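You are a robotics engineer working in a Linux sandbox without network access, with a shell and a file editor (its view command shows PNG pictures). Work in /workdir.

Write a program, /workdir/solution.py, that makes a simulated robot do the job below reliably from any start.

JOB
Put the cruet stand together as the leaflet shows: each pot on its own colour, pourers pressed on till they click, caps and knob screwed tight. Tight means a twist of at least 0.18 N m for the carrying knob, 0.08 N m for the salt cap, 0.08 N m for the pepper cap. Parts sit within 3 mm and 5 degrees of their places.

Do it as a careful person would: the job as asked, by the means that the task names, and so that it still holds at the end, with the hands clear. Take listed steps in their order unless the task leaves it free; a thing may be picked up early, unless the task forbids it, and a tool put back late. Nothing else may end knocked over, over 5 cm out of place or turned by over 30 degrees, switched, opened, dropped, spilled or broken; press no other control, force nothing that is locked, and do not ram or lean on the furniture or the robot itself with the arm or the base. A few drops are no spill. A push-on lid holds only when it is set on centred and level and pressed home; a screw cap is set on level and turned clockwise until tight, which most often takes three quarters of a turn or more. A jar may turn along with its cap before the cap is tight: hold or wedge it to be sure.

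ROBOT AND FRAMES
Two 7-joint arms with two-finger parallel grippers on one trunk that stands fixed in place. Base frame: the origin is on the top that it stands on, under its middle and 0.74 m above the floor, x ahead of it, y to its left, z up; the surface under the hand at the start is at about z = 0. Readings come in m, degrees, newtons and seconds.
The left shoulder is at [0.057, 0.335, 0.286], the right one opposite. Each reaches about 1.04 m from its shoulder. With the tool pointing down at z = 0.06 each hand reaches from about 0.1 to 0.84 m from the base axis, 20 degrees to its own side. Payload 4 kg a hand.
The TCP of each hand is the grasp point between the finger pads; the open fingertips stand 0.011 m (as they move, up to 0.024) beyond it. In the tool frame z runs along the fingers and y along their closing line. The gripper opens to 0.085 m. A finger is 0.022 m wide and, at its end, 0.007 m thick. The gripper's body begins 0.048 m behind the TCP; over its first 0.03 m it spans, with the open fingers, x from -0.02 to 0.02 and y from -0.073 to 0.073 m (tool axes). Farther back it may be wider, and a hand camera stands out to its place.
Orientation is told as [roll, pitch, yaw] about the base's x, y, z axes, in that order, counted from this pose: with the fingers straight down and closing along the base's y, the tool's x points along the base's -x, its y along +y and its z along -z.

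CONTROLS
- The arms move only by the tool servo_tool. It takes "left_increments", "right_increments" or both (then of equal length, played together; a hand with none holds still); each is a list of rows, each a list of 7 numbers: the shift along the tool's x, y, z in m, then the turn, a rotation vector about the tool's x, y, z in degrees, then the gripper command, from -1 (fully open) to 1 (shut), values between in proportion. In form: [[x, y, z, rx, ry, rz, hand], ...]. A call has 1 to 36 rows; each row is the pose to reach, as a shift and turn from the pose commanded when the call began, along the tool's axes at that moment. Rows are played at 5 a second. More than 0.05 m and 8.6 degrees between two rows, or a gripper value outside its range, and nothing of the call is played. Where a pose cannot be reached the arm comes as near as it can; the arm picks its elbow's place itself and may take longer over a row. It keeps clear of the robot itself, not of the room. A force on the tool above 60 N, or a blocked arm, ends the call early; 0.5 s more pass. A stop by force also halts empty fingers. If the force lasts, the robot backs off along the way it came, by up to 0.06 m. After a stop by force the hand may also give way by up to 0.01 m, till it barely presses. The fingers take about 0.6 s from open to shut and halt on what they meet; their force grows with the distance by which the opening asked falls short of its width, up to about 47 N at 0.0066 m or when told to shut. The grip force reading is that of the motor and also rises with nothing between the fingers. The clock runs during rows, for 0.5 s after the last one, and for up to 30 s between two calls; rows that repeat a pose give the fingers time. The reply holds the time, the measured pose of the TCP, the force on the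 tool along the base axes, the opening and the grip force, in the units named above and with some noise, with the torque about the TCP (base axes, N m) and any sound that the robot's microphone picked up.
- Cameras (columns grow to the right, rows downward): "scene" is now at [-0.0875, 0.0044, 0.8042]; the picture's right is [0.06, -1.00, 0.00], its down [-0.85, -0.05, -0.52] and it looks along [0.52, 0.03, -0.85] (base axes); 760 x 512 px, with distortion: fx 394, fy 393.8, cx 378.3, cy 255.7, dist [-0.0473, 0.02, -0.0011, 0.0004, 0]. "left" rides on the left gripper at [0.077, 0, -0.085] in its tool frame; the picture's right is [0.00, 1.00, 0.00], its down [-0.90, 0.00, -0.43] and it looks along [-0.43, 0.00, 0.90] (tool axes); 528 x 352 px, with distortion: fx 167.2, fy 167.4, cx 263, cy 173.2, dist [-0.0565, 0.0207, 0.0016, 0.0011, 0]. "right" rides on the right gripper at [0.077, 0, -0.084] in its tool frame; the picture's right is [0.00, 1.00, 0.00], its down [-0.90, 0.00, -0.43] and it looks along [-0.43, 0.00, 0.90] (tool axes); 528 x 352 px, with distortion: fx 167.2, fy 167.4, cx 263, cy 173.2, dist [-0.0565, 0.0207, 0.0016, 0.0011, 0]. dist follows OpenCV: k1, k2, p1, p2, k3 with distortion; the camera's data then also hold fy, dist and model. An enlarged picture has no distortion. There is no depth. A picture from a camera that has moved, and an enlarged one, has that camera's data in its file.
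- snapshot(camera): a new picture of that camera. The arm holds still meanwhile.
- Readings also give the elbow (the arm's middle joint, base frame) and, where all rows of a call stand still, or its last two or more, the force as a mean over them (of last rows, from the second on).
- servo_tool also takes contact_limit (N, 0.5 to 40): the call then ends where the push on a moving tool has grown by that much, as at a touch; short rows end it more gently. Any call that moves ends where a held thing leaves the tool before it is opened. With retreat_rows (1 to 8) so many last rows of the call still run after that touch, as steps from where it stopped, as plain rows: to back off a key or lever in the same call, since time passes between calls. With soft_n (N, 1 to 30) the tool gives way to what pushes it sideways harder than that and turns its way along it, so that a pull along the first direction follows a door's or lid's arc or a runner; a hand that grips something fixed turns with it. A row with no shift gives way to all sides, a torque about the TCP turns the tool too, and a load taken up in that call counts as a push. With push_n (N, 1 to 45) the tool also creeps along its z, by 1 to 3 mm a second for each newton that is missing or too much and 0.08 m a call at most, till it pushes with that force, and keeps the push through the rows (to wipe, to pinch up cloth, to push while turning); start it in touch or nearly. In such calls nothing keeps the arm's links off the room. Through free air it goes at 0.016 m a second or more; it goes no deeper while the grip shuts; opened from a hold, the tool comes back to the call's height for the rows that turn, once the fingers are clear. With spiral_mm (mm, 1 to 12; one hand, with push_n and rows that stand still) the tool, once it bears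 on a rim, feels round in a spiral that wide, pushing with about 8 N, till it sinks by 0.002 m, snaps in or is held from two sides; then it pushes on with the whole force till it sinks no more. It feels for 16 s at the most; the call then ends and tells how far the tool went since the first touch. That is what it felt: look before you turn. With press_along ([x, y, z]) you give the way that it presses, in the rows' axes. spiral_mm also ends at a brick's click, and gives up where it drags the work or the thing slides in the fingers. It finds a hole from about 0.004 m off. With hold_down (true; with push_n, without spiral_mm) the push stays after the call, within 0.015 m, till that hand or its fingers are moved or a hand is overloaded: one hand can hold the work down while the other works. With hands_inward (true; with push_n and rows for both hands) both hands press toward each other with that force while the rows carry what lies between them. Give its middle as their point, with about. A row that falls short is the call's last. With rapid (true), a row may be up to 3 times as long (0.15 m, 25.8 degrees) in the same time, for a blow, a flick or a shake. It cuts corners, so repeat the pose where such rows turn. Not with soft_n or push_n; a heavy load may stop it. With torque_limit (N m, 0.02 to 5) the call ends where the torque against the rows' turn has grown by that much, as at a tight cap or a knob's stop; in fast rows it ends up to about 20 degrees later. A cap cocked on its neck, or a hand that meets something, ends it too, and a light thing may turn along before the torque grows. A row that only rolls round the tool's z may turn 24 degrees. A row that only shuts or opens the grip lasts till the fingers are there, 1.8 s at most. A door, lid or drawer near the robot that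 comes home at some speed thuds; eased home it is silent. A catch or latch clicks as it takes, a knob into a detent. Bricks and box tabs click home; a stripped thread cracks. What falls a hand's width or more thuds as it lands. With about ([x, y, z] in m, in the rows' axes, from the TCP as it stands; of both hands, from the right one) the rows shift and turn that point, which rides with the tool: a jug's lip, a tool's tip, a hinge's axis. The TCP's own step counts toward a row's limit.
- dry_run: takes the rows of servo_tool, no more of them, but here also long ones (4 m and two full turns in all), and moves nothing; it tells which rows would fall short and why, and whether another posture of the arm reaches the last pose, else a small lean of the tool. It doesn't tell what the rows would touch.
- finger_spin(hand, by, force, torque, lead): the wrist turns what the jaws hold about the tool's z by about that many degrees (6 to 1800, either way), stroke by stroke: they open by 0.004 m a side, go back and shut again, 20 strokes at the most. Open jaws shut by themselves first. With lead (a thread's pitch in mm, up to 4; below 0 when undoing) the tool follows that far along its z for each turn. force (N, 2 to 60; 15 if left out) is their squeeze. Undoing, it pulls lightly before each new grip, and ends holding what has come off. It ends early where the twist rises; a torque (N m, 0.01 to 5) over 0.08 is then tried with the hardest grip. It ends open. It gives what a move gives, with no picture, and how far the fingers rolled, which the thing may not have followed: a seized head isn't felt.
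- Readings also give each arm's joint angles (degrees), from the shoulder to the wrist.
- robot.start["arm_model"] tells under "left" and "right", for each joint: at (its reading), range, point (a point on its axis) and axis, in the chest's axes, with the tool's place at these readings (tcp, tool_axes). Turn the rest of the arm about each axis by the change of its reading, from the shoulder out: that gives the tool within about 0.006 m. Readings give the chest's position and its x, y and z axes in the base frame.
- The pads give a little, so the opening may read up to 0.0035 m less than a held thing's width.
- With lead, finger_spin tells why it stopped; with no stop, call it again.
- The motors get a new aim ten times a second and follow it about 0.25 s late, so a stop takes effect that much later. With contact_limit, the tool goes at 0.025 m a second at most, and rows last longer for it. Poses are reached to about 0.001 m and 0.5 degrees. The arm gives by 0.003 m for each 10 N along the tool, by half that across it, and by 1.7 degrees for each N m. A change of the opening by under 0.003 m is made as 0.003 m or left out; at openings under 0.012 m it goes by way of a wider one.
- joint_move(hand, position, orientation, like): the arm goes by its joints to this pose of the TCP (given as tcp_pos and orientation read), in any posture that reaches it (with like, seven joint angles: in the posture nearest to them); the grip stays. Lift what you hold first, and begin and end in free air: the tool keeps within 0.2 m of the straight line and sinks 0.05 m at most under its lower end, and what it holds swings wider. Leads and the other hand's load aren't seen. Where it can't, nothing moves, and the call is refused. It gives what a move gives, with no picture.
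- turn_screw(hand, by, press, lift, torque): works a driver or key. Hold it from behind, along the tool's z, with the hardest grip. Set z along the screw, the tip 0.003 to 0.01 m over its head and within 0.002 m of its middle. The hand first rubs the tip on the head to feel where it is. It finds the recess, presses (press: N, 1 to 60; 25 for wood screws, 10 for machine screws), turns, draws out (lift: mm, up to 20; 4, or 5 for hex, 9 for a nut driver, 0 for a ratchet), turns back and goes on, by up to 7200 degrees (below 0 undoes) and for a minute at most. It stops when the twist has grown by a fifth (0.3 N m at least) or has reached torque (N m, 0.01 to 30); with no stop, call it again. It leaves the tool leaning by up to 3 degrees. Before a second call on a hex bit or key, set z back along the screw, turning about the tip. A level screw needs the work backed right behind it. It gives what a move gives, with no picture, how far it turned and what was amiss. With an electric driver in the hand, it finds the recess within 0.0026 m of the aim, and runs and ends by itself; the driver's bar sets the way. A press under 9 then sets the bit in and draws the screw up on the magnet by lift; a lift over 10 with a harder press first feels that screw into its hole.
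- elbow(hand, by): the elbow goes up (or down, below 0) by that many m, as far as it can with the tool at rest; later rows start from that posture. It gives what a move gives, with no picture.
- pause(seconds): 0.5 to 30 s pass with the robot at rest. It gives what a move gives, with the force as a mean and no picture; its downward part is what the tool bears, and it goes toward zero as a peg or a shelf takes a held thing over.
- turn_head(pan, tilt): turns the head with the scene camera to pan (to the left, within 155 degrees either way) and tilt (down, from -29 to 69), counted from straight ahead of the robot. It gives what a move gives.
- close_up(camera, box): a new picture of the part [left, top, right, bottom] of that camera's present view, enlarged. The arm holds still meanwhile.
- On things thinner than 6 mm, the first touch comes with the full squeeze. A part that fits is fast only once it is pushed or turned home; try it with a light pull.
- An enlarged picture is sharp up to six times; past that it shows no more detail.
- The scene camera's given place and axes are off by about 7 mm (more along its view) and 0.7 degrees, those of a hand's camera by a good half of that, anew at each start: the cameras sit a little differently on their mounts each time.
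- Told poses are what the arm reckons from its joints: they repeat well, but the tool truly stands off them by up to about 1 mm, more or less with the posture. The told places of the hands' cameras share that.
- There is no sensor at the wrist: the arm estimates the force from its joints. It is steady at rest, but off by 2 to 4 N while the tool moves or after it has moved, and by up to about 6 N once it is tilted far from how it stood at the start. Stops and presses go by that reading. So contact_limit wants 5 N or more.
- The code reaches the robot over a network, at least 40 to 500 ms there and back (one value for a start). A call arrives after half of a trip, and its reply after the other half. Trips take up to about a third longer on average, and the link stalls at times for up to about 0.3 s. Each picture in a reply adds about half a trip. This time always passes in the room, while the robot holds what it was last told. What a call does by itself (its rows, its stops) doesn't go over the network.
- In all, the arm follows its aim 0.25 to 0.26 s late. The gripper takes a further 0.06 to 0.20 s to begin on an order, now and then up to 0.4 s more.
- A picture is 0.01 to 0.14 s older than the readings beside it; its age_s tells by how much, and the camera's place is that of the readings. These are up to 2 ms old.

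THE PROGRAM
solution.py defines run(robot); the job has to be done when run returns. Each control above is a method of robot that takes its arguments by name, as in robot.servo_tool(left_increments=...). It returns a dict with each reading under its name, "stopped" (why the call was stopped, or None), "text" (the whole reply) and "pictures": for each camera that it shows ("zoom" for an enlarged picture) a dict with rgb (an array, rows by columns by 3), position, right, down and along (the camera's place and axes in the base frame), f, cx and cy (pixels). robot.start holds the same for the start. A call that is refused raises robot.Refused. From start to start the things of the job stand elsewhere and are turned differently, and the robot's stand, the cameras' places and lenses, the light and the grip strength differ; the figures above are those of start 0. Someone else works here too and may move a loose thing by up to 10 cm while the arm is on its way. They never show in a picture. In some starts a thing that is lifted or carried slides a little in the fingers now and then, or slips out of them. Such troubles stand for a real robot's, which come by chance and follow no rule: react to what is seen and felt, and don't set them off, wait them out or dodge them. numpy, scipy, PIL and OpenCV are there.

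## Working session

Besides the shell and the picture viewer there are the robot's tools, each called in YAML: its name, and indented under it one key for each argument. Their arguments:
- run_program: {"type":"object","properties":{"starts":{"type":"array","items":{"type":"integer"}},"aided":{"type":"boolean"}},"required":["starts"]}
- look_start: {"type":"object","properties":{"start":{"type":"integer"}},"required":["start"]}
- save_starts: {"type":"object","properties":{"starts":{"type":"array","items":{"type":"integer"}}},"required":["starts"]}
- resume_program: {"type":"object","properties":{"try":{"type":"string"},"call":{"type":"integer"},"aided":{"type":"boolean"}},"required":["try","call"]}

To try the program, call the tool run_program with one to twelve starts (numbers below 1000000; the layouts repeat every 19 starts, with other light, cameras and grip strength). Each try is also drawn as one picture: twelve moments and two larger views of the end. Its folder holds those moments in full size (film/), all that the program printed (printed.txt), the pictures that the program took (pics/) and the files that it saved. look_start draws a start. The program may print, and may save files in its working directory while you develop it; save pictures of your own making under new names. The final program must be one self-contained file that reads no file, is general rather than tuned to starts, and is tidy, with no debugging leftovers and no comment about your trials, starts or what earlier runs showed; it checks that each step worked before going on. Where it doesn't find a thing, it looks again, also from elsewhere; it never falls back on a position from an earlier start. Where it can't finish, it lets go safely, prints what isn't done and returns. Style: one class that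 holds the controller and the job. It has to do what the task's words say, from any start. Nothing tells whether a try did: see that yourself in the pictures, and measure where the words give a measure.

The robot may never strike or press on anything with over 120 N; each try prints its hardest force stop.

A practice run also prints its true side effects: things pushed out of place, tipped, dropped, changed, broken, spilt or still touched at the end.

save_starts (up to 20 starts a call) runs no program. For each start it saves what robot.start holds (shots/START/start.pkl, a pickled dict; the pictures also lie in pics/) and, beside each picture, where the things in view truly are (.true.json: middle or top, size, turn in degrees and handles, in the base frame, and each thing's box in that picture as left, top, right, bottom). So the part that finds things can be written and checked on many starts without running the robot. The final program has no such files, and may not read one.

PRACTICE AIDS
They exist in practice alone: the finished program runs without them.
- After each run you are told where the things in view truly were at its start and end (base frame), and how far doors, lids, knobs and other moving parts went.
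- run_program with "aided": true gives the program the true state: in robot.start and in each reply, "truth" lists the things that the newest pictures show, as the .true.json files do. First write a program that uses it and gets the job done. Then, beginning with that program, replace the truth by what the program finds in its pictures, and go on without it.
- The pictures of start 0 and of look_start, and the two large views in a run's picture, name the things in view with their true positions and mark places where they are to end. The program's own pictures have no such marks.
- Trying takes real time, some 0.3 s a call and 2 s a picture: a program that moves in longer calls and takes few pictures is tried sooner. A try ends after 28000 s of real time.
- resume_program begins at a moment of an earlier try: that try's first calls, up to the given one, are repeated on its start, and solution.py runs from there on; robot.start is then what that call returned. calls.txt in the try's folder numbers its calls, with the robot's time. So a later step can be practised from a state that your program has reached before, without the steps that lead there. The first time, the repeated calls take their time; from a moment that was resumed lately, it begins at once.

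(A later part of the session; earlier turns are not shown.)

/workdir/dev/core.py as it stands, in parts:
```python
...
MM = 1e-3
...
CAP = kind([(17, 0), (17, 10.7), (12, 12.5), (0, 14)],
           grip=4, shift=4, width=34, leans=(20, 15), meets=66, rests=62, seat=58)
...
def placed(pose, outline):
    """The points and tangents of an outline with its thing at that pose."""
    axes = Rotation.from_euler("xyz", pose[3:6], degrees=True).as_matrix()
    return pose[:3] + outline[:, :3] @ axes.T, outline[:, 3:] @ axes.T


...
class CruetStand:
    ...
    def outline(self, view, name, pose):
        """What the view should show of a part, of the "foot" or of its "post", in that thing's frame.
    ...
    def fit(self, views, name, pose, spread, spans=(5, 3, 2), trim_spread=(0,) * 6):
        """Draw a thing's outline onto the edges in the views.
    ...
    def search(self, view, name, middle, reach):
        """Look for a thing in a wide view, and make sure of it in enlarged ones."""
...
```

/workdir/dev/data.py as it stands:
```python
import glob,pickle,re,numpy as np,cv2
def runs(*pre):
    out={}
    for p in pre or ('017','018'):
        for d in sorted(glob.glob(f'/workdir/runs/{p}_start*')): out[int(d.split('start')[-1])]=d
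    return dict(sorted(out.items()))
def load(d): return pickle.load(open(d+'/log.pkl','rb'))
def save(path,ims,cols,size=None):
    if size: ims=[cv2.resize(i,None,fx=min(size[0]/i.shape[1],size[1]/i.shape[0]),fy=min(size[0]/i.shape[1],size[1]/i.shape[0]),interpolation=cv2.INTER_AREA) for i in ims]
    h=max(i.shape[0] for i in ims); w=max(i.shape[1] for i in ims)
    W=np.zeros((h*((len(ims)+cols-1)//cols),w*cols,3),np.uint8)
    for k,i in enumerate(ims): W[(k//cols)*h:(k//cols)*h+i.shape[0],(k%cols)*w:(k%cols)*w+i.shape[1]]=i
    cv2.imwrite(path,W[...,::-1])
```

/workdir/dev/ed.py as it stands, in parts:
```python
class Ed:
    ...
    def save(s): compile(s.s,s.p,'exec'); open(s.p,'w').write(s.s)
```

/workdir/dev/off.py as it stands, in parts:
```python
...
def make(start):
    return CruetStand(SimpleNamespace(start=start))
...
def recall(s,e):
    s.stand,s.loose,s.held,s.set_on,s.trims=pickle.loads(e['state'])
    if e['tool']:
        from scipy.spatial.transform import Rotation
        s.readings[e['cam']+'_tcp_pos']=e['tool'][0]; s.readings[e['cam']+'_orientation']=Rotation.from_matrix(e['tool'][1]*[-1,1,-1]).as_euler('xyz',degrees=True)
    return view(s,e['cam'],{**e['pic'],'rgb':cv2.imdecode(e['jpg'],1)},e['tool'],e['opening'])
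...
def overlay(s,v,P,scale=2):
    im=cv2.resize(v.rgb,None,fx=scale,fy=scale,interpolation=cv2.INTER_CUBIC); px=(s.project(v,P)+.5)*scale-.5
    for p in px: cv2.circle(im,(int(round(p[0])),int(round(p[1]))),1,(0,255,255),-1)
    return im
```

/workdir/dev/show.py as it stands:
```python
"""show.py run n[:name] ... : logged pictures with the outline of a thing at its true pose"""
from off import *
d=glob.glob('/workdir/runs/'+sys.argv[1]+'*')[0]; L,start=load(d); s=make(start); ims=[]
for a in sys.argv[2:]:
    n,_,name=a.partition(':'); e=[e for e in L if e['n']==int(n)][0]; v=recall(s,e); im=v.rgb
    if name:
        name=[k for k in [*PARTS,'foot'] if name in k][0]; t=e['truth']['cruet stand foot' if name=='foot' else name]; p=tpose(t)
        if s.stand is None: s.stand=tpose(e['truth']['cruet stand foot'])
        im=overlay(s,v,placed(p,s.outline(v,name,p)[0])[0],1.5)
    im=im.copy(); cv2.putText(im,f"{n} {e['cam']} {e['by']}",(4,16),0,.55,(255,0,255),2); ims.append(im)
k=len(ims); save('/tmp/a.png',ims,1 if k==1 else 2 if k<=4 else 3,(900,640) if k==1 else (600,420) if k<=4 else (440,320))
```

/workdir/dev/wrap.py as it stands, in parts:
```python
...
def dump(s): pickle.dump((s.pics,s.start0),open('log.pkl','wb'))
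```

View /workdir/runs/026_start4/film.png

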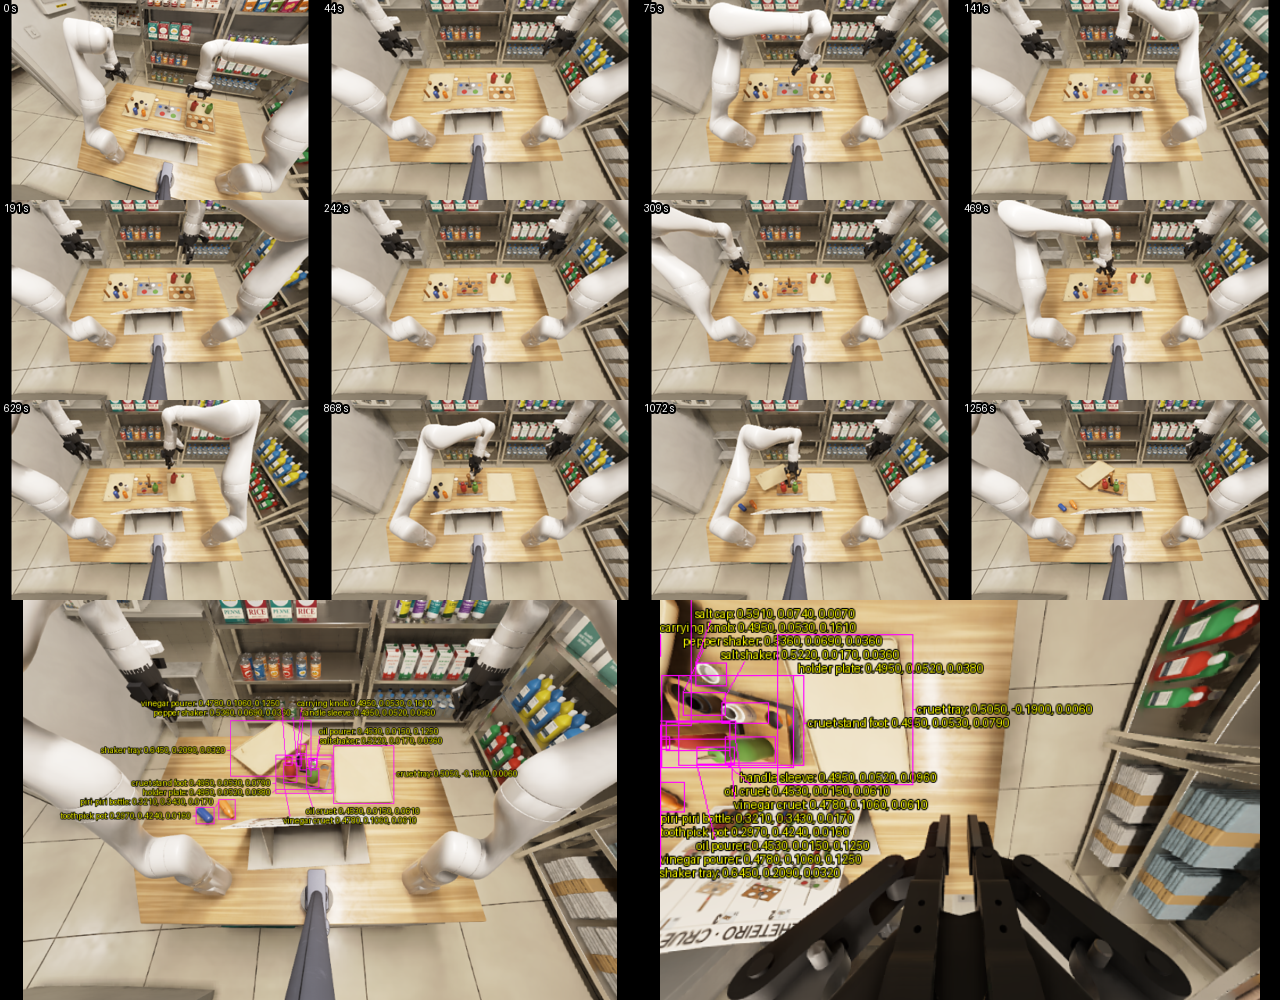

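```bash
cd /workdir; awk '$1>=358 && $1<=388' runs/026_start4/dev.txt | cut -c1-230; cd dev; grep -n "" /dev/null; python - <<'EOF'
from off import *
L,_=load('/workdir/runs/026_start4'); print([(e['n'],e['by']) for e in L if 358<=e['n']<=380])
EOF
```

```text
358 944   fit confirm [358] pepper shaker sup 0.32 [516.5, 96.4, 6.0] moved [-0.1, -0.1, 0.0] [0.0, 0.0, 0.0] err [-0.5, -0.6] z0 tilt 0
358 944 == done pepper shaker ([0.517, 0.097, 0.036], [0.006, 0.066], 0)
358 944 == mount salt cap
358 944  plan salt cap left 20 5
359 951   . servo l 8  [543.8, 150.2, 219.9] [52.4, 0.3] F [0.5, -1.6, -0.6] Tz -0.12 w 0.0424 J67 [68.8, -70.6] 
360 951   spot look_from_above 360 pepper cap sup 0.80 err [0.4, -0.8] z0 tilt 0
360 951   spot look_from_above 360 piri-piri bottle sup 0.00 
361 951   spot look_from_above 361 salt cap sup 0.63 err [0.3, -1.0] z4 tilt 0
361 951  plan salt cap left 20 5
361 951  plan salt cap left 20 5
362 962   . servo l 15  [584.4, 196.7, 154.0] [5.1, 19.9] F [-0.7, 0.5, -0.4] Tz -0.19 w 0.0464 J67 [92.6, -18.5] 
363 965   . servo l 22 {'contact_limit': 6} [585.0, 196.8, 130.7] [5.1, 19.8] F [-0.9, -1.5, -0.5] Tz -0.21 w 0.0464 J67 [89.5, -18.3] ['TOUCH']
364 969   . servo l 19 {'contact_limit': 6} [584.5, 196.3, 60.7] [5.1, 20.4] F [-0.9, -1.0, 3.4] Tz 0.03 w 0.0464 J67 [82.2, -17.7] 
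365 969   fit pick [361, 365] salt cap sup 0.68 [581.2, 196.1, 0.5] moved [-0.1, 0.0, -3.5] [0.0, 0.0, 0.0] err [0.2, -0.9] z0 tilt 0
365 969   fit pick [365] salt cap sup 0.75 [580.7, 196.1, 0.0] moved [-0.5, 0.0, 0.0] [0.0, 0.0, 0.0] err [-0.3, -0.9] z0 tilt 0
366 971   . servo l 2  [585.1, 196.3, 52.3] [5.1, 19.9] F [1.4, 0.1, 2.9] Tz 0.0 w 0.0464 J67 [80.5, -17.6] 
367 973   . servo l 8 {'contact_limit': 6} [584.7, 196.6, 28.0] [4.6, 19.9] F [1.9, -0.7, 5.0] Tz -0.01 w 0.0464 J67 [78.1, -17.1] 
368 979   . servo l 2  [585.7, 196.3, 29.3] [4.4, 19.7] F [1.3, -0.9, 4.9] Tz -0.29 w 0.0359 J67 [78.3, -17.1] 
369 979  held salt cap first change [1.2, 1.9, -1.3] lean 1.0 sup 0.28 0.79 true [1.2, 1.2, -0.4] tilt 0
370 984   . servo l 17  [521.2, 39.7, 214.7] [-42.5, 19.7] F [2.0, 0.5, -2.8] Tz -0.12 w 0.0365 J67 [104.1, 4.5] 
371 984  held salt cap same change [1.3, -0.0, 2.2] lean 5.7 sup 0.30 0.37 true [2.8, 1.6, 0.5] tilt 15
372 984   fit match [372] holder plate sup 0.72 [481.2, 69.5, 30.0] moved [0.2, 0.5, 0.0] [0.0, 0.0, 0.2] err [0.2, -0.5] z0 tilt 0 yaw -0.1
373 986   . servo l 2  [522.0, 39.9, 213.8] [-42.8, 19.7] F [2.5, -0.7, -3.9] Tz -0.13 w 0.0365 J67 [103.9, 4.7] 
374 991   . servo l 22 {'contact_limit': 8} [521.7, 40.6, 128.5] [-42.9, 19.9] F [0.8, -1.5, -1.9] Tz -0.1 w 0.0365 J67 [91.9, 3.4] 
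375 992   . servo l 3 {'contact_limit': 8} [521.9, 39.2, 120.3] [-42.5, 19.5] F [2.5, -0.6, 0.6] Tz -0.11 w 0.0365 J67 [90.4, 3.0] 
376 992  held salt cap same change [2.1, 0.7, 1.2] lean 7.4 sup 0.23 0.37 true [1.7, 2.7, 2.5] tilt 17
377 992   fit match [377] holder plate sup 0.43 [481.2, 69.6, 30.0] moved [0.0, 0.1, 0.0] [0.0, 0.0, -0.3] err [0.2, -0.4] z0 tilt 0 yaw -0.4
377 992   fit match [377] holder plate sup 0.43 [481.2, 69.6, 30.0] moved [-0.0, 0.0, 0.0] [0.0, 0.0, -0.0] err [0.2, -0.4] z0 tilt 0 yaw -0.4
378 992   fit match [378] holder plate sup 0.37 [481.3, 69.9, 30.0] moved [0.1, 0.4, 0.0] [0.0, 0.0, -0.3] err [0.3, -0.1] z0 tilt 0 yaw -0.4
378 992   fit match [378] holder plate sup 0.21 [377.4, 149.0, 30.0] moved [-0.3, 4.4, 0.0] [0.0, 0.0, 1.6] err [-103.6, 79.0] z0 tilt 0 yaw 39.5
378 992   fit match [378] holder plate sup 0.12 [418.2, -52.4, 30.0] moved [0.1, 1.1, 0.0] [0.0, 0.0, -0.2] err [-62.8, -122.4] z0 tilt 0 yaw 1.7
378 992   fit match [378] holder plate sup 0.32 [414.7, 99.6, 30.0] moved [1.0, 0.1, 0.0] [0.0, 0.0, 0.1] err [-66.3, 29.6] z0 tilt 0 yaw 39.9
378 992   fit match [378] holder plate sup 0.15 [415.8, -10.0, 30.0] moved [-0.9, -0.1, 0.0] [0.0, 0.0, 0.5] err [-65.2, -80.0] z0 tilt 0 yaw -1.6
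379 992   fit aim [379] salt shaker sup 0.44 [518.1, 43.0, 6.0] moved [0.6, 0.1, 0.0] [0.0, 0.0, 0.0] err [0.1, -1.0] z0 tilt 0
380 996   . servo l 4 {'contact_limit': 8} [520.9, 39.7, 109.9] [-42.3, 19.8] F [2.6, -3.5, 0.1] Tz 0.02 w 0.0 J67 [89.5, 2.6] 
381 997   . servo l 3 {'contact_limit': 8} [522.2, 39.3, 103.4] [-42.4, 19.5] F [2.6, -3.1, 1.0] Tz -0.08 w 0.0 J67 [88.4, 2.7] ['heard: thud, thud']
382 998   . servo l 3 {'contact_limit': 8} [521.8, 39.7, 99.6] [-43.0, 19.8] F [1.0, -1.7, 2.6] Tz 0.01 w 0.0 J67 [88.4, 3.3] 
383 1000   . servo l 4 {'contact_limit': 6} [522.3, 39.1, 92.5] [-42.4, 19.7] F [0.2, -1.2, 7.0] Tz -0.1 w 0.0 J67 [87.4, 2.6] 
384 1002   . servo l 2  [522.2, 39.1, 92.7] [-42.4, 19.8] F [1.1, -2.4, -0.2] Tz -0.13 w 0.0416 J67 [87.7, 2.6] 
385 1003   . servo l 6  [521.9, 40.2, 212.0] [-42.4, 19.8] F [1.5, -3.0, -1.1] Tz -0.07 w 0.0416 J67 [103.5, 4.5] 
386 1003   fit match [386] holder plate sup 0.55 [481.3, 69.6, 30.0] moved [0.1, 0.0, 0.0] [0.0, 0.0, 0.1] err [0.3, -0.4] z0 tilt 0 yaw -0.3
386 1003   fit match [386] holder plate sup 0.56 [481.3, 69.6, 30.0] moved [-0.0, -0.0, 0.0] [0.0, 0.0, 0.0] err [0.3, -0.4] z0 tilt 0 yaw -0.3
387 1003   fit confirm [387] salt cap sup 0.23 [517.2, 43.3, 62.0] moved [-0.4, 0.2, 0.0] [0.0, 0.0, 0.0] err [6.2, -23.7] z31 tilt 90
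388 1006   . servo l 8  [491.7, 59.1, 230.1] [-32.6, -0.0] F [2.3, -2.8, -0.1] Tz -0.06 w 0.0416 J67 [70.2, -4.9] 
[(358, 'look_at<confirm'), (360, 'look_from_above<pick'), (361, 'look_at<look_from_above'), (365, 'look_at<pick'), (369, 'look_at<see_held'), (371, 'look_at<see_held'), (372, 'look_at<track_stand'), (376, 'look_at<see_held'), (377, 'look_at<track_stand'), (378, 'track_stand<bring'), (379, 'look_at<aim')]
```

```bash
cd /workdir/dev; python show.py 026_start4 360 361 365 369 371 376
```

```text
(no output)
```

View /tmp/a.png

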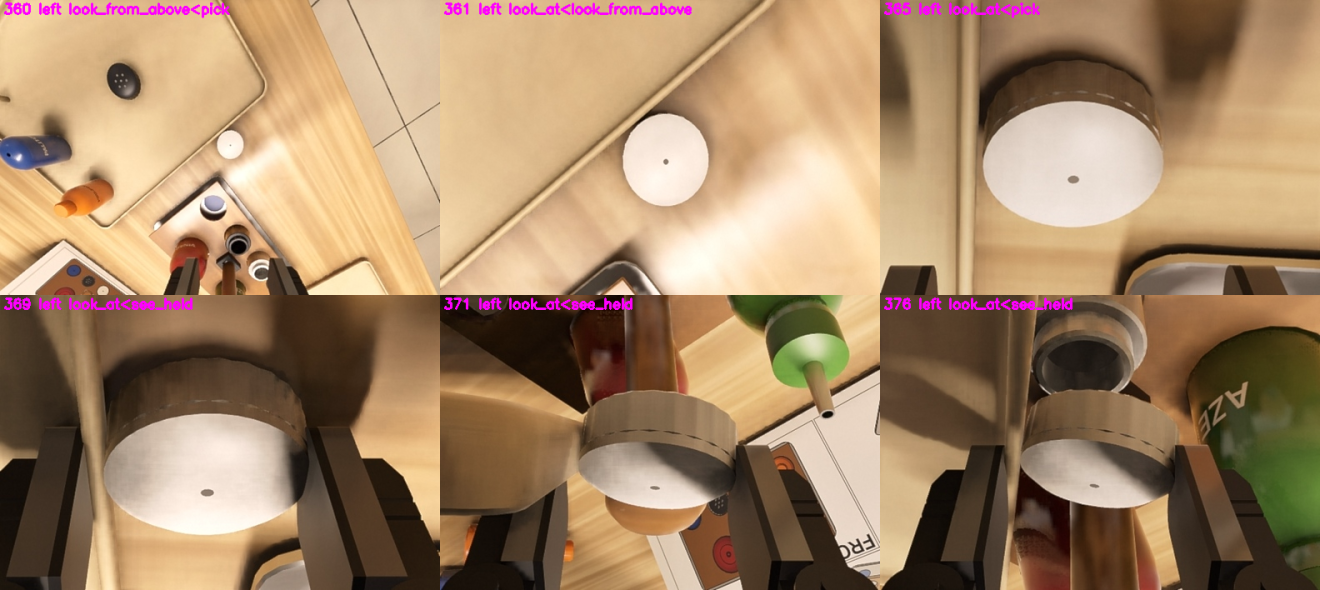

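```bash
cd /workdir; python - <<'EOF'
import glob,re,collections,json,numpy as np
W=collections.defaultdict(list)
for d in glob.glob('runs/02[46]*/dev.txt'):
    L=open(d).read().split('\n')
    for i,l in enumerate(L):
        m=re.search(r'held (.*) (first|same|SLID)',l)
        if m:
            j=i-1
            while ' w ' not in L[j]: j-=1
            W[m[1]].append(float(re.search(r' w (\S+)',L[j])[1])*1e3)
for k,v in W.items(): print(k,np.round(np.percentile(v,[0,10,50,90,100]),1))
for f in sorted(glob.glob('shots/*/pics/*scene*.true.json'),key=lambda f:int(f.split('/')[1])):
    T=json.load(open(f)); T=T['things'] if isinstance(T,dict) and 'things' in T else T
    tr=[t for t in T if 'tray' in t['name']]; out=[]
    for t in T:
        if not any(k in t['name'] for k in('cap','pourer','knob')): continue
        for r in tr:
            a=np.radians(r['yaw']); d=np.array(t['centre'][:2])-r['centre'][:2]; l=np.abs([d@[np.cos(a),np.sin(a)],d@[-np.sin(a),np.cos(a)]])-np.array(r['size'][:2])/2
            if abs(l.max())<.036: out.append((t['name'][:8],np.round(l*1e3).astype(int).tolist()))
    print(f.split('/')[1],[r['size'] for r in tr][:2] if f.split('/')[1]=='0' else '',out)
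EOF
```

```text
holder plate [23.9 23.9 24.  24.  24. ]
handle sleeve [16.8 17.  17.7 18.  18.1]
carrying knob [29.4 29.5 29.6 30.  30. ]
oil cruet [24.3 24.4 24.8 24.9 25. ]
vinegar cruet [24.3 24.4 24.8 24.9 25. ]
oil pourer [25.5 25.5 25.6 25.7 25.7]
vinegar pourer [25.2 25.2 25.6 26.  26. ]
salt shaker [33.2 33.2 33.6 34.  34.1]
pepper shaker [33.1 33.2 33.7 34.1 34.1]
salt cap [33.1 33.1 33.8 34.1 36.5]
pepper cap [32.8 32.8 33.3 33.7 34. ]
piri-piri bottle [33.1 33.2 33.6 33.7 34. ]
toothpick pot [32.8 32.8 33.2 34.  34.1]
0 [[0.23, 0.3, 0.012]] []
1  []
2  [('carrying', [-30, -121])]
3  [('carrying', [-31, -145])]
4  [('carrying', [-29, -122]), ('salt cap', [18, -74])]
5  []
6  []
7  []
8  []
9  []
10  [('carrying', [-25, -137])]
11  []
12  [('carrying', [-34, -127])]
13  []
14  []
15  []
16  []
17  [('carrying', [-28, -137])]
18  [('carrying', [-33, -145])]
```

```bash
cd /workdir; awk '$1>=468 && $1<=530' runs/026_start6/dev.txt | cut -c1-150 | grep -v "^.* twist" | sed 's/ J67.*//' | head -50; echo; awk '$1>=240 && $1<=272' runs/026_start13/dev.txt | cut -c1-200| sed 's/ J67 \[[^]]*\]//'
```

```text
468 1157   . servo l 2  [519.7, 6.4, 107.5] [-14.9, 15.2] F [-1.9, -0.4, -0.3] Tz 0.04 w 0.0445
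468 1157  top 98.30
469 1159   . servo l 6  [520.0, 7.2, 88.2] [19.7, 15.4] F [-1.4, -0.7, 0.5] Tz 0.13 w 0.0445
470 1161   . servo l 2  [519.9, 7.1, 88.3] [19.7, 15.4] F [-1.4, -0.7, 0.6] Tz 0.13 w 0.034
471 1164   . servo l 13 {'push_n': 20} [521.1, 5.1, 87.6] [-50.2, 14.7] F [-5.3, 3.3, 20.2] Tz 0.15 w 0.034
472 1166   . pause r 0  [450.1, -419.3, 360.9] [-0.1, 0.1] F [-0.3, -1.1, -0.6] Tz -0.05 w 0.0419
473 1168   . servo l 2  [520.8, 4.8, 87.7] [-50.3, 14.7] F [-3.1, -0.9, 0.3] Tz 0.06 w 0.0403
474 1171   . servo l 11  [519.2, 9.0, 88.2] [20.0, 15.1] F [-2.1, -1.3, -0.1] Tz 0.02 w 0.0403
475 1172   . servo l 2  [519.7, 6.7, 87.8] [19.3, 14.9] F [-0.2, -2.0, 0.2] Tz -0.06 w 0.0403
476 1174   . servo l 2  [519.6, 6.7, 87.5] [19.3, 14.9] F [-0.3, -1.9, 0.2] Tz -0.06 w 0.0331
477 1177   . servo l 13 {'push_n': 20} [520.9, 5.2, 87.1] [-49.9, 14.7] F [-6.9, 3.1, 20.5] Tz 0.08 w 0.0331
478 1179   . pause r 0  [450.1, -419.3, 360.9] [-0.1, 0.1] F [-0.3, -1.1, -0.6] Tz -0.04 w 0.0419
479 1180   . servo l 2  [520.7, 5.2, 87.3] [-50.2, 14.8] F [-1.9, -1.3, 1.1] Tz -0.01 w 0.04
480 1184   . servo l 11  [519.2, 8.1, 86.4] [19.9, 14.9] F [-1.6, -1.8, 0.2] Tz -0.05 w 0.04
481 1185   . servo l 2  [520.0, 6.9, 88.0] [19.8, 15.1] F [-2.5, -1.5, -0.5] Tz -0.01 w 0.04
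482 1186   . servo l 2  [520.0, 7.1, 89.1] [19.8, 15.0] F [-2.3, -0.7, 1.4] Tz 0.0 w 0.0331
483 1189   . servo l 13 {'push_n': 20} [521.1, 6.6, 88.7] [-49.9, 14.9] F [-5.2, 4.6, 20.8] Tz 0.15 w 0.0331
484 1191   . pause r 0  [450.1, -419.3, 360.9] [-0.1, 0.1] F [-0.3, -1.1, -0.7] Tz -0.05 w 0.0419
485 1193   . servo l 2  [521.0, 6.1, 88.3] [-50.0, 14.9] F [-2.4, -2.2, 1.6] Tz -0.02 w 0.04
486 1196   . servo l 11  [518.0, 7.4, 86.6] [19.4, 15.5] F [-1.5, -2.1, -0.6] Tz 0.04 w 0.04
487 1198   . servo l 7  [520.9, 5.3, 106.7] [-15.6, 14.8] F [-1.2, -2.3, 0.1] Tz -0.02 w 0.04
488 1199   . servo l 2  [521.1, 5.5, 106.7] [-15.5, 15.2] F [-0.9, -1.0, 0.9] Tz 0.0 w 0.0
489 1201   . servo l 9 {'contact_limit': 6} [520.8, 5.2, 98.0] [-15.2, 15.1] F [-1.3, -1.6, 1.9] Tz -0.01 w 0.0
490 1202   . servo l 7 {'contact_limit': 6} [521.0, 5.5, 98.0] [-15.2, 14.8] F [-1.5, -2.3, 1.2] Tz -0.06 w 0.0
491 1203   . servo l 2  [519.4, 7.0, 106.2] [-15.2, 14.9] F [-1.7, -1.5, 0.3] Tz -0.08 w 0.0
492 1205   . servo l 2  [519.5, 6.9, 106.2] [-15.2, 14.9] F [-1.7, -1.5, 0.2] Tz -0.08 w 0.0445
492 1205  top 98.00
493 1207   . servo l 6  [520.4, 8.0, 88.3] [19.5, 15.2] F [-1.5, -1.4, -0.5] Tz 0.03 w 0.0445
494 1208   . servo l 2  [520.3, 7.9, 87.9] [19.4, 15.2] F [-1.1, -1.8, 0.8] Tz 0.03 w 0.034
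495 1211   . servo l 13 {'push_n': 28} [522.2, 3.5, 82.9] [-49.7, 14.3] F [-4.4, 1.0, 24.9] Tz -0.08 w 0.0337
496 1213   . pause r 0  [450.1, -419.4, 361.0] [-0.1, 0.1] F [-0.4, -1.0, -0.6] Tz -0.06 w 0.0419
497 1215   . servo l 2  [521.9, 3.5, 82.9] [-50.0, 14.4] F [-2.2, -0.8, 1.6] Tz -0.16 w 0.0403
498 1218   . servo l 11  [518.3, 8.9, 88.6] [19.9, 14.9] F [-2.5, -2.3, 0.8] Tz 0.01 w 0.0409
499 1219   . servo l 2  [519.6, 7.1, 87.1] [19.9, 15.1] F [-1.0, -1.3, -0.5] Tz -0.07 w 0.0403
500 1220   . servo l 2  [519.5, 7.1, 88.2] [19.4, 15.1] F [-0.9, -1.3, 0.3] Tz -0.07 w 0.034
501 1224   . servo l 13 {'push_n': 28} [522.0, 4.1, 80.5] [-49.4, 14.5] F [-5.9, 3.0, 27.3] Tz -0.04 w 0.0328
502 1226   . pause r 0  [450.1, -419.4, 361.0] [-0.1, 0.1] F [-0.3, -0.2, -0.5] Tz -0.04 w 0.0419
503 1227   . servo l 2  [522.1, 4.0, 80.4] [-49.8, 14.5] F [-1.3, -2.0, 1.4] Tz -0.11 w 0.04
504 1230   . servo l 11  [518.2, 9.0, 86.2] [19.8, 15.3] F [-1.9, -2.2, 0.8] Tz 0.05 w 0.04
505 1232   . servo l 7  [519.7, 5.8, 106.1] [-15.5, 14.9] F [-1.8, -1.7, 0.1] Tz -0.02 w 0.04
506 1234   . servo l 2  [519.7, 5.9, 106.0] [-15.5, 14.9] F [-1.8, -1.7, 0.0] Tz -0.01 w 0.0
507 1236   . servo l 9 {'contact_limit': 6} [519.9, 5.5, 97.6] [-15.3, 15.0] F [-2.1, -1.1, 3.0] Tz 0.09 w 0.0
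508 1237   . servo l 7 {'contact_limit': 6} [520.2, 5.2, 97.6] [-15.4, 14.8] F [-1.7, -2.3, 2.5] Tz 0.06 w 0.0
509 1238   . servo l 2  [519.2, 6.8, 106.3] [-15.4, 14.8] F [-1.5, -1.1, -0.7] Tz 0.16 w 0.0
510 1239   . servo l 2  [519.5, 7.3, 106.6] [-15.4, 15.2] F [-2.0, -1.2, -0.6] Tz 0.06 w 0.0445
510 1239  top 97.60
511 1241   . servo l 6  [520.1, 7.5, 87.0] [19.7, 14.6] F [-0.9, -1.0, 0.0] Tz 0.12 w 0.0445
512 1243   . servo l 2  [520.1, 7.4, 87.0] [20.1, 14.6] F [-1.7, -1.8, -0.2] Tz 0.06 w 0.0337
513 1246   . servo l 13 {'push_n': 36} [522.0, 3.8, 79.6] [-49.9, 14.7] F [-9.8, 4.4, 34.7] Tz 0.07 w 0.0331
514 1248   . pause r 0  [450.0, -419.4, 361.1] [-0.1, 0.1] F [-0.5, -0.3, -0.4] Tz -0.04 w 0.0419

240 782   . servo r 6 {'contact_limit': 6} [474.2, -73.8, 133.6] [37.1, -0.1] F [-2.1, 0.3, -0.7] Tz 0.11 w 0.0255 ['TOUCH']
241 784   . servo r 3 {'contact_limit': 6} [474.3, -73.7, 133.6] [37.1, -0.1] F [-2.5, 0.1, -0.6] Tz 0.08 w 0.0255 ['TOUCH']
242 785   . servo r 2  [474.4, -73.6, 133.6] [37.1, -0.1] F [-2.0, 0.2, -1.5] Tz 0.08 w 0.0345 
243 787   . servo r 4  [474.3, -73.3, 216.7] [37.1, -0.1] F [-1.6, 2.1, -2.9] Tz -0.25 w 0.0345 
244 787   fit match [244] holder plate sup 0.74 [509.7, -31.3, 30.0] moved [-0.1, -0.3, 0.0] [0.0, 0.0, -0.1] err [0.7, -0.3] z0 tilt 0 yaw -0.3
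245 787   fit confirm [245] oil pourer sup 0.31 [473.4, -74.1, 107.0] moved [0.6, -0.6, 0.0] [0.0, 0.0, 0.0] err [-0.6, 0.9] z0 tilt 0
246 791   . servo r 5  [472.7, -73.4, 218.4] [37.1, -0.1] F [-1.5, 1.4, -3.5] Tz -0.19 w 0.0124 
247 791   fit match [247] holder plate sup 0.75 [509.7, -30.9, 30.0] moved [0.0, 0.4, 0.0] [0.0, 0.0, -0.0] err [0.7, 0.1] z0 tilt 0 yaw -0.3
248 793   . servo r 2  [472.8, -74.0, 214.2] [37.6, -0.0] F [-1.9, 2.0, -2.6] Tz -0.03 w 0.0124 
249 798   . servo r 17 {'contact_limit': 6} [472.9, -72.1, 153.6] [37.6, -0.1] F [-2.3, 1.7, -1.6] Tz 0.1 w 0.0124 
250 799   . servo r 5 {'contact_limit': 6} [473.3, -72.2, 148.2] [37.6, -0.1] F [-3.2, 0.5, -0.4] Tz 0.09 w 0.0124 ['TOUCH']
251 801   . servo r 3 {'contact_limit': 6} [473.3, -72.2, 148.0] [37.6, -0.3] F [-3.1, -1.0, 0.0] Tz 0.02 w 0.0124 ['TOUCH']
252 804   . servo r 8 {'push_n': 20} [475.2, -71.7, 144.4] [37.2, -0.7] F [-2.0, -2.5, 15.6] Tz 0.05 w 0.0216 
253 806   . servo r 8 {'push_n': 30} [476.1, -70.9, 144.6] [37.5, -0.6] F [-3.4, -3.8, 28.7] Tz 0.02 w 0.0216 
254 809   . servo r 8 {'push_n': 40} [476.4, -70.4, 144.6] [37.3, -0.9] F [-7.1, -4.9, 41.2] Tz -0.05 w 0.0212 
255 811   . servo r 8 {'push_n': 45} [476.1, -70.1, 144.4] [37.3, -1.1] F [-6.7, -4.5, 44.1] Tz -0.05 w 0.0212 
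256 814   . servo r 8 {'push_n': 45} [476.2, -69.9, 144.4] [37.4, -1.1] F [-6.8, -4.5, 44.1] Tz 0.0 w 0.0212 
257 815   . servo r 3  [473.6, -72.1, 148.2] [37.4, -0.2] F [-1.0, 1.8, -1.0] Tz -0.12 w 0.0115 ['stopped in row 3 (right hand): the held thing left the tool; the commanded pose is n
257 815 !! trouble oil pourer the oil pourer does not click
258 816   . servo r 2  [473.6, -72.1, 148.1] [37.4, -0.2] F [-0.8, 2.1, -2.2] Tz -0.11 w 0.0156 
259 818   . servo r 4  [473.6, -72.4, 216.5] [37.4, -0.1] F [-1.1, 0.5, -1.6] Tz -0.1 w 0.0156 
259 818 == mount oil pourer
260 821   . servo r 5  [472.6, -72.2, 218.9] [37.4, -0.1] F [-1.3, 0.9, -0.9] Tz 0.0 w 0.0115 
261 821   fit match [261] holder plate sup 0.76 [509.6, -30.8, 30.0] moved [-0.1, 0.1, 0.0] [0.0, 0.0, 0.0] err [-0.4, 0.2] z0 tilt 0 yaw -0.3
262 823   . servo r 2  [473.6, -73.6, 214.3] [37.4, -0.1] F [-1.9, 2.9, -1.9] Tz 0.1 w 0.0115 
263 827   . servo r 17 {'contact_limit': 6} [472.0, -73.1, 152.5] [37.4, -0.0] F [-0.7, -0.5, -1.6] Tz 0.22 w 0.0115 
264 829   . servo r 5 {'contact_limit': 6} [472.5, -72.9, 147.7] [37.4, -0.1] F [1.1, -0.6, -1.0] Tz 0.17 w 0.0115 ['TOUCH']
265 830   . servo r 3 {'contact_limit': 6} [472.5, -72.6, 147.7] [37.4, -0.1] F [1.2, 0.3, -1.5] Tz 0.07 w 0.0115 ['TOUCH']
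266 833   . servo r 8 {'push_n': 20} [473.7, -72.0, 146.8] [37.5, -0.5] F [-2.1, -2.2, 18.9] Tz 0.12 w 0.012 
267 835   . servo r 8 {'push_n': 30} [473.9, -71.8, 145.8] [37.5, -0.5] F [-5.0, -3.7, 28.6] Tz 0.11 w 0.012 ['heard: snap']
268 837   . servo r 3  [473.0, -73.0, 158.8] [37.5, -0.5] F [-0.9, 2.1, -1.7] Tz -0.04 w 0.0115 
269 838   . servo r 3  [472.6, -72.4, 216.2] [37.5, -0.4] F [-0.8, 1.0, 0.1] Tz -0.1 w 0.0115 
270 838   fit match [270] holder plate sup 0.76 [509.9, -30.6, 30.0] moved [0.2, 0.2, 0.0] [0.0, 0.0, 0.0] err [-0.1, 0.4] z0 tilt 0 yaw -0.3
271 838   fit confirm [271] oil pourer sup 0.73 [474.2, -72.3, 106.0] moved [1.2, 0.5, 0.0] [0.0, 0.0, 0.0] err [1.2, 0.7] z0 tilt 0
271 838 == done oil pourer ([0.473, -0.073, 0.125], [0.106, 0.144], 0)
271 838 == mount vinegar pourer
271 838  plan vinegar pourer right 0 8
272 846   . servo r 18  [589.3, -207.5, 219.7] [-65.7, 0.2] F [-1.2, 0.9, -0.7] Tz -0.02 w 0.0115 
```

```bash
cd /workdir; grep -h "held" runs/026_start13/dev.txt | sed -n '19,40p' | cut -c1-150; grep -h "held salt sh" runs/026_start11/dev.txt| cut -c1-150;  grep -h "held oil po" runs/026_start14/dev.txt| cut -c1-150; awk '$1>=575 && $1<=590' runs/026_start13/dev.txt | cut -c1-260| sed 's/ J67 \[[^]]*\]//'; cd dev; cat > hv.py <<'EOF'
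"""hv.py run n...: held pictures with the outline at hold+bias (yellow) and at hold (magenta)"""
from off import *
import glob
ims=[]
for a in sys.argv[1:]:
    run,ns=a.split(':'); L,start=load('/workdir/runs/'+run); s=make(start); ns=list(map(int,ns.split(',')))
    E=[e for e in L if e['n'] in ns]; bias=pickle.loads(E[1]['state'])[2]
    for e in E:
        v=recall(s,e); h=s.held; p,R=e['tool']; r,pi,y=s.readings[h.hand+'_orientation']
        pose=np.r_[p+R@(bias.hold+bias.bias[:3]),0,-pi-bias.lean-bias.bias[3],y+180]
        im=overlay(s,v,placed(pose,s.outline(v,h.name,pose)[0])[0],1.5)
        cv2.putText(im,f"{run} {e['n']}",(4,16),0,.55,(255,0,255),2); ims.append(im)
save('/tmp/a.png',ims,2,(600,400))
EOF
python hv.py 026_start13:383,385 026_start13:572,574 2>&1 | tail -1
```

```text
287 878  held vinegar pourer same change [0.5, 0.3, -1.4] lean -0.4 sup 0.32 0.55 true [-0.7, 0.7, -0.2] tilt 1
321 948  held salt shaker first change [-1.7, -0.3, 0.7] lean -1.2 sup 0.57 0.64 true [-0.1, -0.6, 0.0] tilt 0
323 954  held salt shaker same change [-0.6, -0.3, 0.4] lean -0.2 sup 0.56 0.63 true [0.1, 0.2, 0.6] tilt 0
328 964  held salt shaker same change [0.0, -0.5, 0.1] lean -0.2 sup 0.51 0.65 true [-0.1, -0.4, 0.0] tilt 0
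351 1020  held pepper shaker first change [-1.5, -0.1, 0.6] lean -1.0 sup 0.51 0.63 true [0.4, 0.3, -0.1] tilt 0
353 1026  held pepper shaker same change [-0.2, 0.0, 0.4] lean 0.3 sup 0.62 0.56 true [0.7, 0.3, 0.0] tilt 0
358 1037  held pepper shaker same change [-0.1, 0.1, -0.3] lean -0.3 sup 0.56 0.60 true [-0.3, 0.1, -0.4] tilt 0
383 1098  held salt cap first change [-2.6, -0.7, 1.5] lean -4.7 sup 0.24 0.54 true [0.1, 0.6, -0.0] tilt 0
385 1104  held salt cap SLID change [2.0, 0.5, -2.3] lean 5.6 sup 0.51 0.73 true [0.2, 0.0, 0.2] tilt 0
390 1113  held salt cap same change [0.2, 0.4, -0.4] lean 0.1 sup 0.66 0.75 true [-1.1, 0.2, 1.8] tilt 6
567 1509  held pepper cap first change [0.3, -0.2, -1.1] lean 0.8 sup 0.29 0.57 true [1.0, -0.0, -0.4] tilt 0
569 1515  held pepper cap same change [-0.2, 0.2, 0.1] lean 0.3 sup 0.58 0.65 true [0.4, 0.8, -0.6] tilt 0
574 1524  held pepper cap SLID change [-2.8, -0.2, 3.0] lean -5.3 sup 0.22 0.54 true [0.3, 0.6, -0.1] tilt 0
301 769  held salt shaker first change [0.5, -0.1, -0.9] lean -0.0 sup 0.55 0.76 true [-0.3, -0.2, 0.1] tilt 0
305 780  held salt shaker SLID change [-3.0, 0.8, 1.7] lean -1.4 sup 0.35 0.68 true [0.3, 0.1, 0.2] tilt 0
310 790  held salt shaker same change [0.2, 0.5, -0.3] lean -0.1 sup 0.54 0.70 true [2.4, 0.4, -1.5] tilt 2
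222 709  held oil pourer first change [0.1, -0.5, 0.7] lean 1.6 sup 0.29 0.52 true [-1.2, -0.3, 0.0] tilt 0
225 718  held oil pourer SLID change [-0.2, 1.2, -2.0] lean -5.0 sup 0.34 0.55 true [-1.0, -0.4, -0.0] tilt 0
229 724  held oil pourer SLID change [-1.0, 1.0, 4.0] lean 5.0 sup 0.23 0.55 true [-2.9, -0.4, 2.0] tilt 5
575 1524   fit match [575] holder plate sup 0.77 [509.4, -31.0, 30.0] moved [-0.6, -0.4, 0.0] [0.0, 0.0, 0.0] err [-0.6, -0.0] z0 tilt 0 yaw -0.1
576 1524   fit aim [576] pepper shaker sup 0.42 [548.5, -8.5, 6.0] moved [0.4, -0.5, 0.0] [0.0, 0.0, 0.0] err [-0.5, 0.5] z-0 tilt 0
577 1528   . servo l 4 {'contact_limit': 8} [552.4, -5.2, 109.5] [40.0, 14.4] F [1.3, 0.4, -0.1] Tz -0.01 w 0.0329 
578 1530   . servo l 3 {'contact_limit': 8} [552.4, -5.0, 102.5] [40.0, 14.7] F [0.9, 0.4, -0.1] Tz -0.04 w 0.0329 
579 1531   . servo l 2 {'contact_limit': 8} [551.9, -5.5, 99.3] [40.1, 14.8] F [0.7, 1.0, -0.1] Tz 0.06 w 0.0329 
580 1533   . servo l 4 {'contact_limit': 6} [552.6, -6.4, 94.3] [39.9, 14.8] F [-0.1, 0.8, 1.8] Tz 0.05 w 0.0329 ['TOUCH']
581 1534   . servo l 3 {'contact_limit': 6} [552.8, -6.5, 94.2] [39.8, 14.9] F [-0.1, 1.1, 1.3] Tz 0.09 w 0.0329 ['TOUCH']
582 1552   . servo l 8 {'push_n': 10, 'spiral_mm': 3} [555.8, -4.2, 92.7] [40.2, 15.7] F [-2.1, 5.1, 10.5] Tz -0.28 w 0.0329 ['the left tool went since the first touch: [0.0027, 0.003, -0.0011]']
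583 1553   . servo l 3 {'contact_limit': 8} [555.9, -3.9, 91.3] [39.9, 14.7] F [-2.2, 5.4, 14.5] Tz -0.22 w 0.0329 
584 1556   . servo l 2  [555.8, -4.1, 91.2] [39.9, 14.6] F [0.8, 0.8, 0.5] Tz -0.15 w 0.0421 
585 1558   . servo l 6  [554.6, -5.2, 207.1] [39.9, 14.6] F [1.6, 0.7, 1.3] Tz -0.11 w 0.0421 
586 1558   fit match [586] holder plate sup 0.84 [509.9, -30.7, 30.0] moved [0.5, 0.3, 0.0] [0.0, 0.0, -0.0] err [-0.1, 0.3] z0 tilt 0 yaw -0.1
587 1558   fit confirm [587] pepper cap sup 0.25 [548.5, -8.3, 62.0] moved [-0.1, -0.6, 0.0] [0.0, 0.0, 0.0] err [-39.5, -20.3] z64 tilt 160
588 1563   . servo l 16  [525.3, 10.9, 230.2] [-39.2, 0.4] F [0.3, -0.6, 1.2] Tz -0.16 w 0.0421 
589 1563   fit match [589] holder plate sup 0.79 [510.6, -31.1, 30.0] moved [0.7, -0.3, 0.0] [0.0, 0.0, 0.1] err [0.6, -0.1] z0 tilt 0 yaw -0.0
590 1563   fit confirm [590] pepper cap sup 0.33 [548.9, -8.0, 62.0] moved [-0.4, -0.0, 0.0] [0.0, 0.0, 0.0] err [-39.1, -20.0] z64 tilt 160
IndexError: list index out of range
```

```bash
cd /workdir/dev; python hv.py 026_start13:383,385 026_start13:567,574 026_start11:301,305 2>&1 | tail -1
```

```text
(no output)
```

View /tmp/a.png

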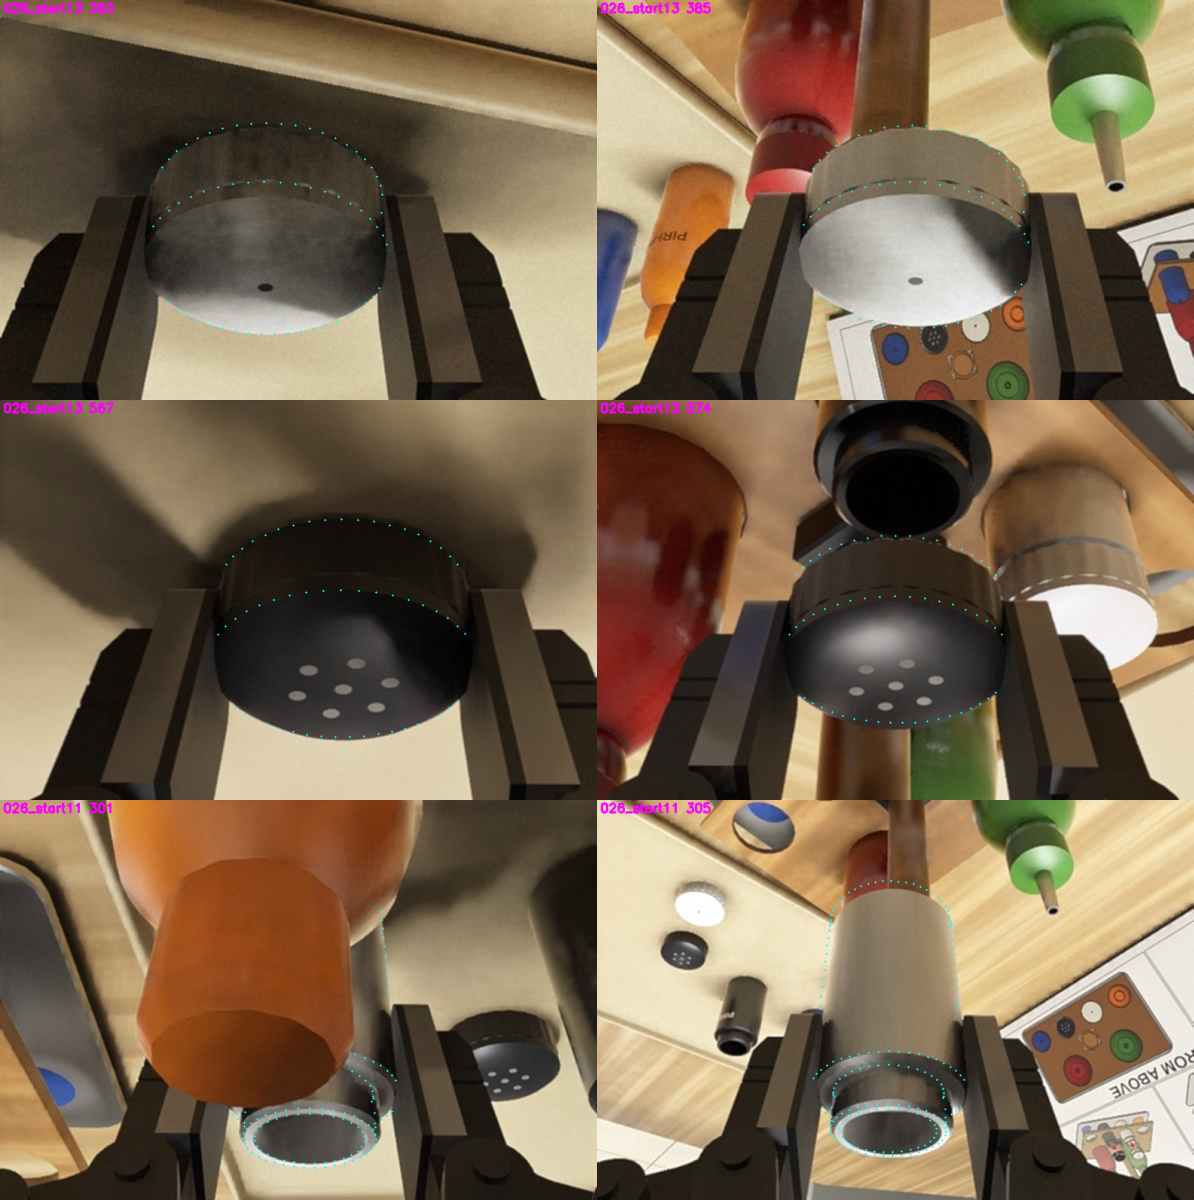

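```bash
cd /workdir/dev; cat > h1.py <<'EOF'
"""collect the held pictures"""
from off import *
import glob
out=[]
for d in sorted(glob.glob('/workdir/runs/02[46]*')):
    L,start=load(d); first=None
    for e in L:
        if 'see_held' in e['by']:
            st=pickle.loads(e['state']); h=st[2]
            if not h.seen: first=h; continue
            if 'start4' in d and 'cap' in h.name: continue
            e=dict(e); e['state']=pickle.dumps((st[0],st[1],first,st[3],st[4])); e['run']=d[-11:]; out.append((e,{k:v for k,v in start.items()}))
pickle.dump(out,open('/tmp/held.pkl','wb')); print(len(out))
EOF
python h1.py; cat > h2.py <<'EOF'
from off import *
import core,collections
D=pickle.load(open('/tmp/held.pkl','rb'))
def setup(e,start):
    s=make(start); v=recall(s,e); h=s.held; p,R=e['tool']; r,pi,y=s.readings[h.hand+'_orientation']
    back=-1 if h.name=='holder plate' and h.facing>90 else 1
    return s,v,h,np.r_[p+R@h.hold,0,back*(-pi-h.lean),y+180+90*(1-back)],R
if __name__=='__main__':
    C=[setup(*d) for d in D if 'cap' in pickle.loads(d[0]['state'])[2].name]
    for prof in ([(17,0),(17,10.7),(12,12.5),(0,14)],[(17,0),(17,11.4),(12,12.8),(0,14)],[(17,0),(17,12),(12,13),(0,14)],[(17,0),(17,12.6),(12,13.3),(0,14)],[(17,0),(16.7,12),(12,13),(0,14)],[(17,0),(17,12),(0,14)]):
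        core.CAP.profile=np.array(prof)*MM; r=[]
        for s,v,h,p,R in C:
            f,sup=s.fit([v],h.name,p,[.003,.003,.003,0,4,0],(8,4,2)); g,su=s.fit([v],h.name,p,[.0002,.0002,.003,0,0,0],(8,4,2))
            r.append([*(R.T@(f-p)[:3]*1e3)[[0,2]],(f-p)[4],sup,(g-p)[2]*1e3,su])
        print(prof,np.round(np.mean(r,0),2),np.round(np.std(r,0),2),np.round(np.abs(r).max(0),1)[[0,1,2,4]])
EOF
python h2.py
```

```text
264
[(17, 0), (17, 10.7), (12, 12.5), (0, 14)] [-0.47 -0.36  0.7   0.7   0.8   0.65] [1.19 1.27 2.13 0.12 0.44 0.15] [2.8 2.2 5.  1.7]
[(17, 0), (17, 11.4), (12, 12.8), (0, 14)] [-1.06  1.08  0.24  0.78  0.31  0.68] [0.67 0.58 1.02 0.1  0.48 0.16] [3.1 2.9 5.2 1.3]
[(17, 0), (17, 12), (12, 13), (0, 14)] [-1.92  2.86  0.72  0.78 -0.25  0.51] [0.6  0.44 0.77 0.09 0.5  0.11] [3.  3.7 4.2 1.2]
[(17, 0), (17, 12.6), (12, 13.3), (0, 14)] [-2.11  3.79  0.48  0.67 -0.48  0.46] [0.75 0.83 1.3  0.07 0.55 0.12] [3.4 4.9 2.6 1.8]
[(17, 0), (16.7, 12), (12, 13), (0, 14)] [-1.73  2.43  1.18  0.73 -0.24  0.53] [0.67 0.62 0.87 0.08 0.43 0.12] [3.  3.4 2.3 1. ]
[(17, 0), (17, 12), (0, 14)] [-1.92  2.86  0.72  0.78 -0.25  0.51] [0.6  0.44 0.77 0.09 0.5  0.11] [3.  3.7 4.2 1.2]
```

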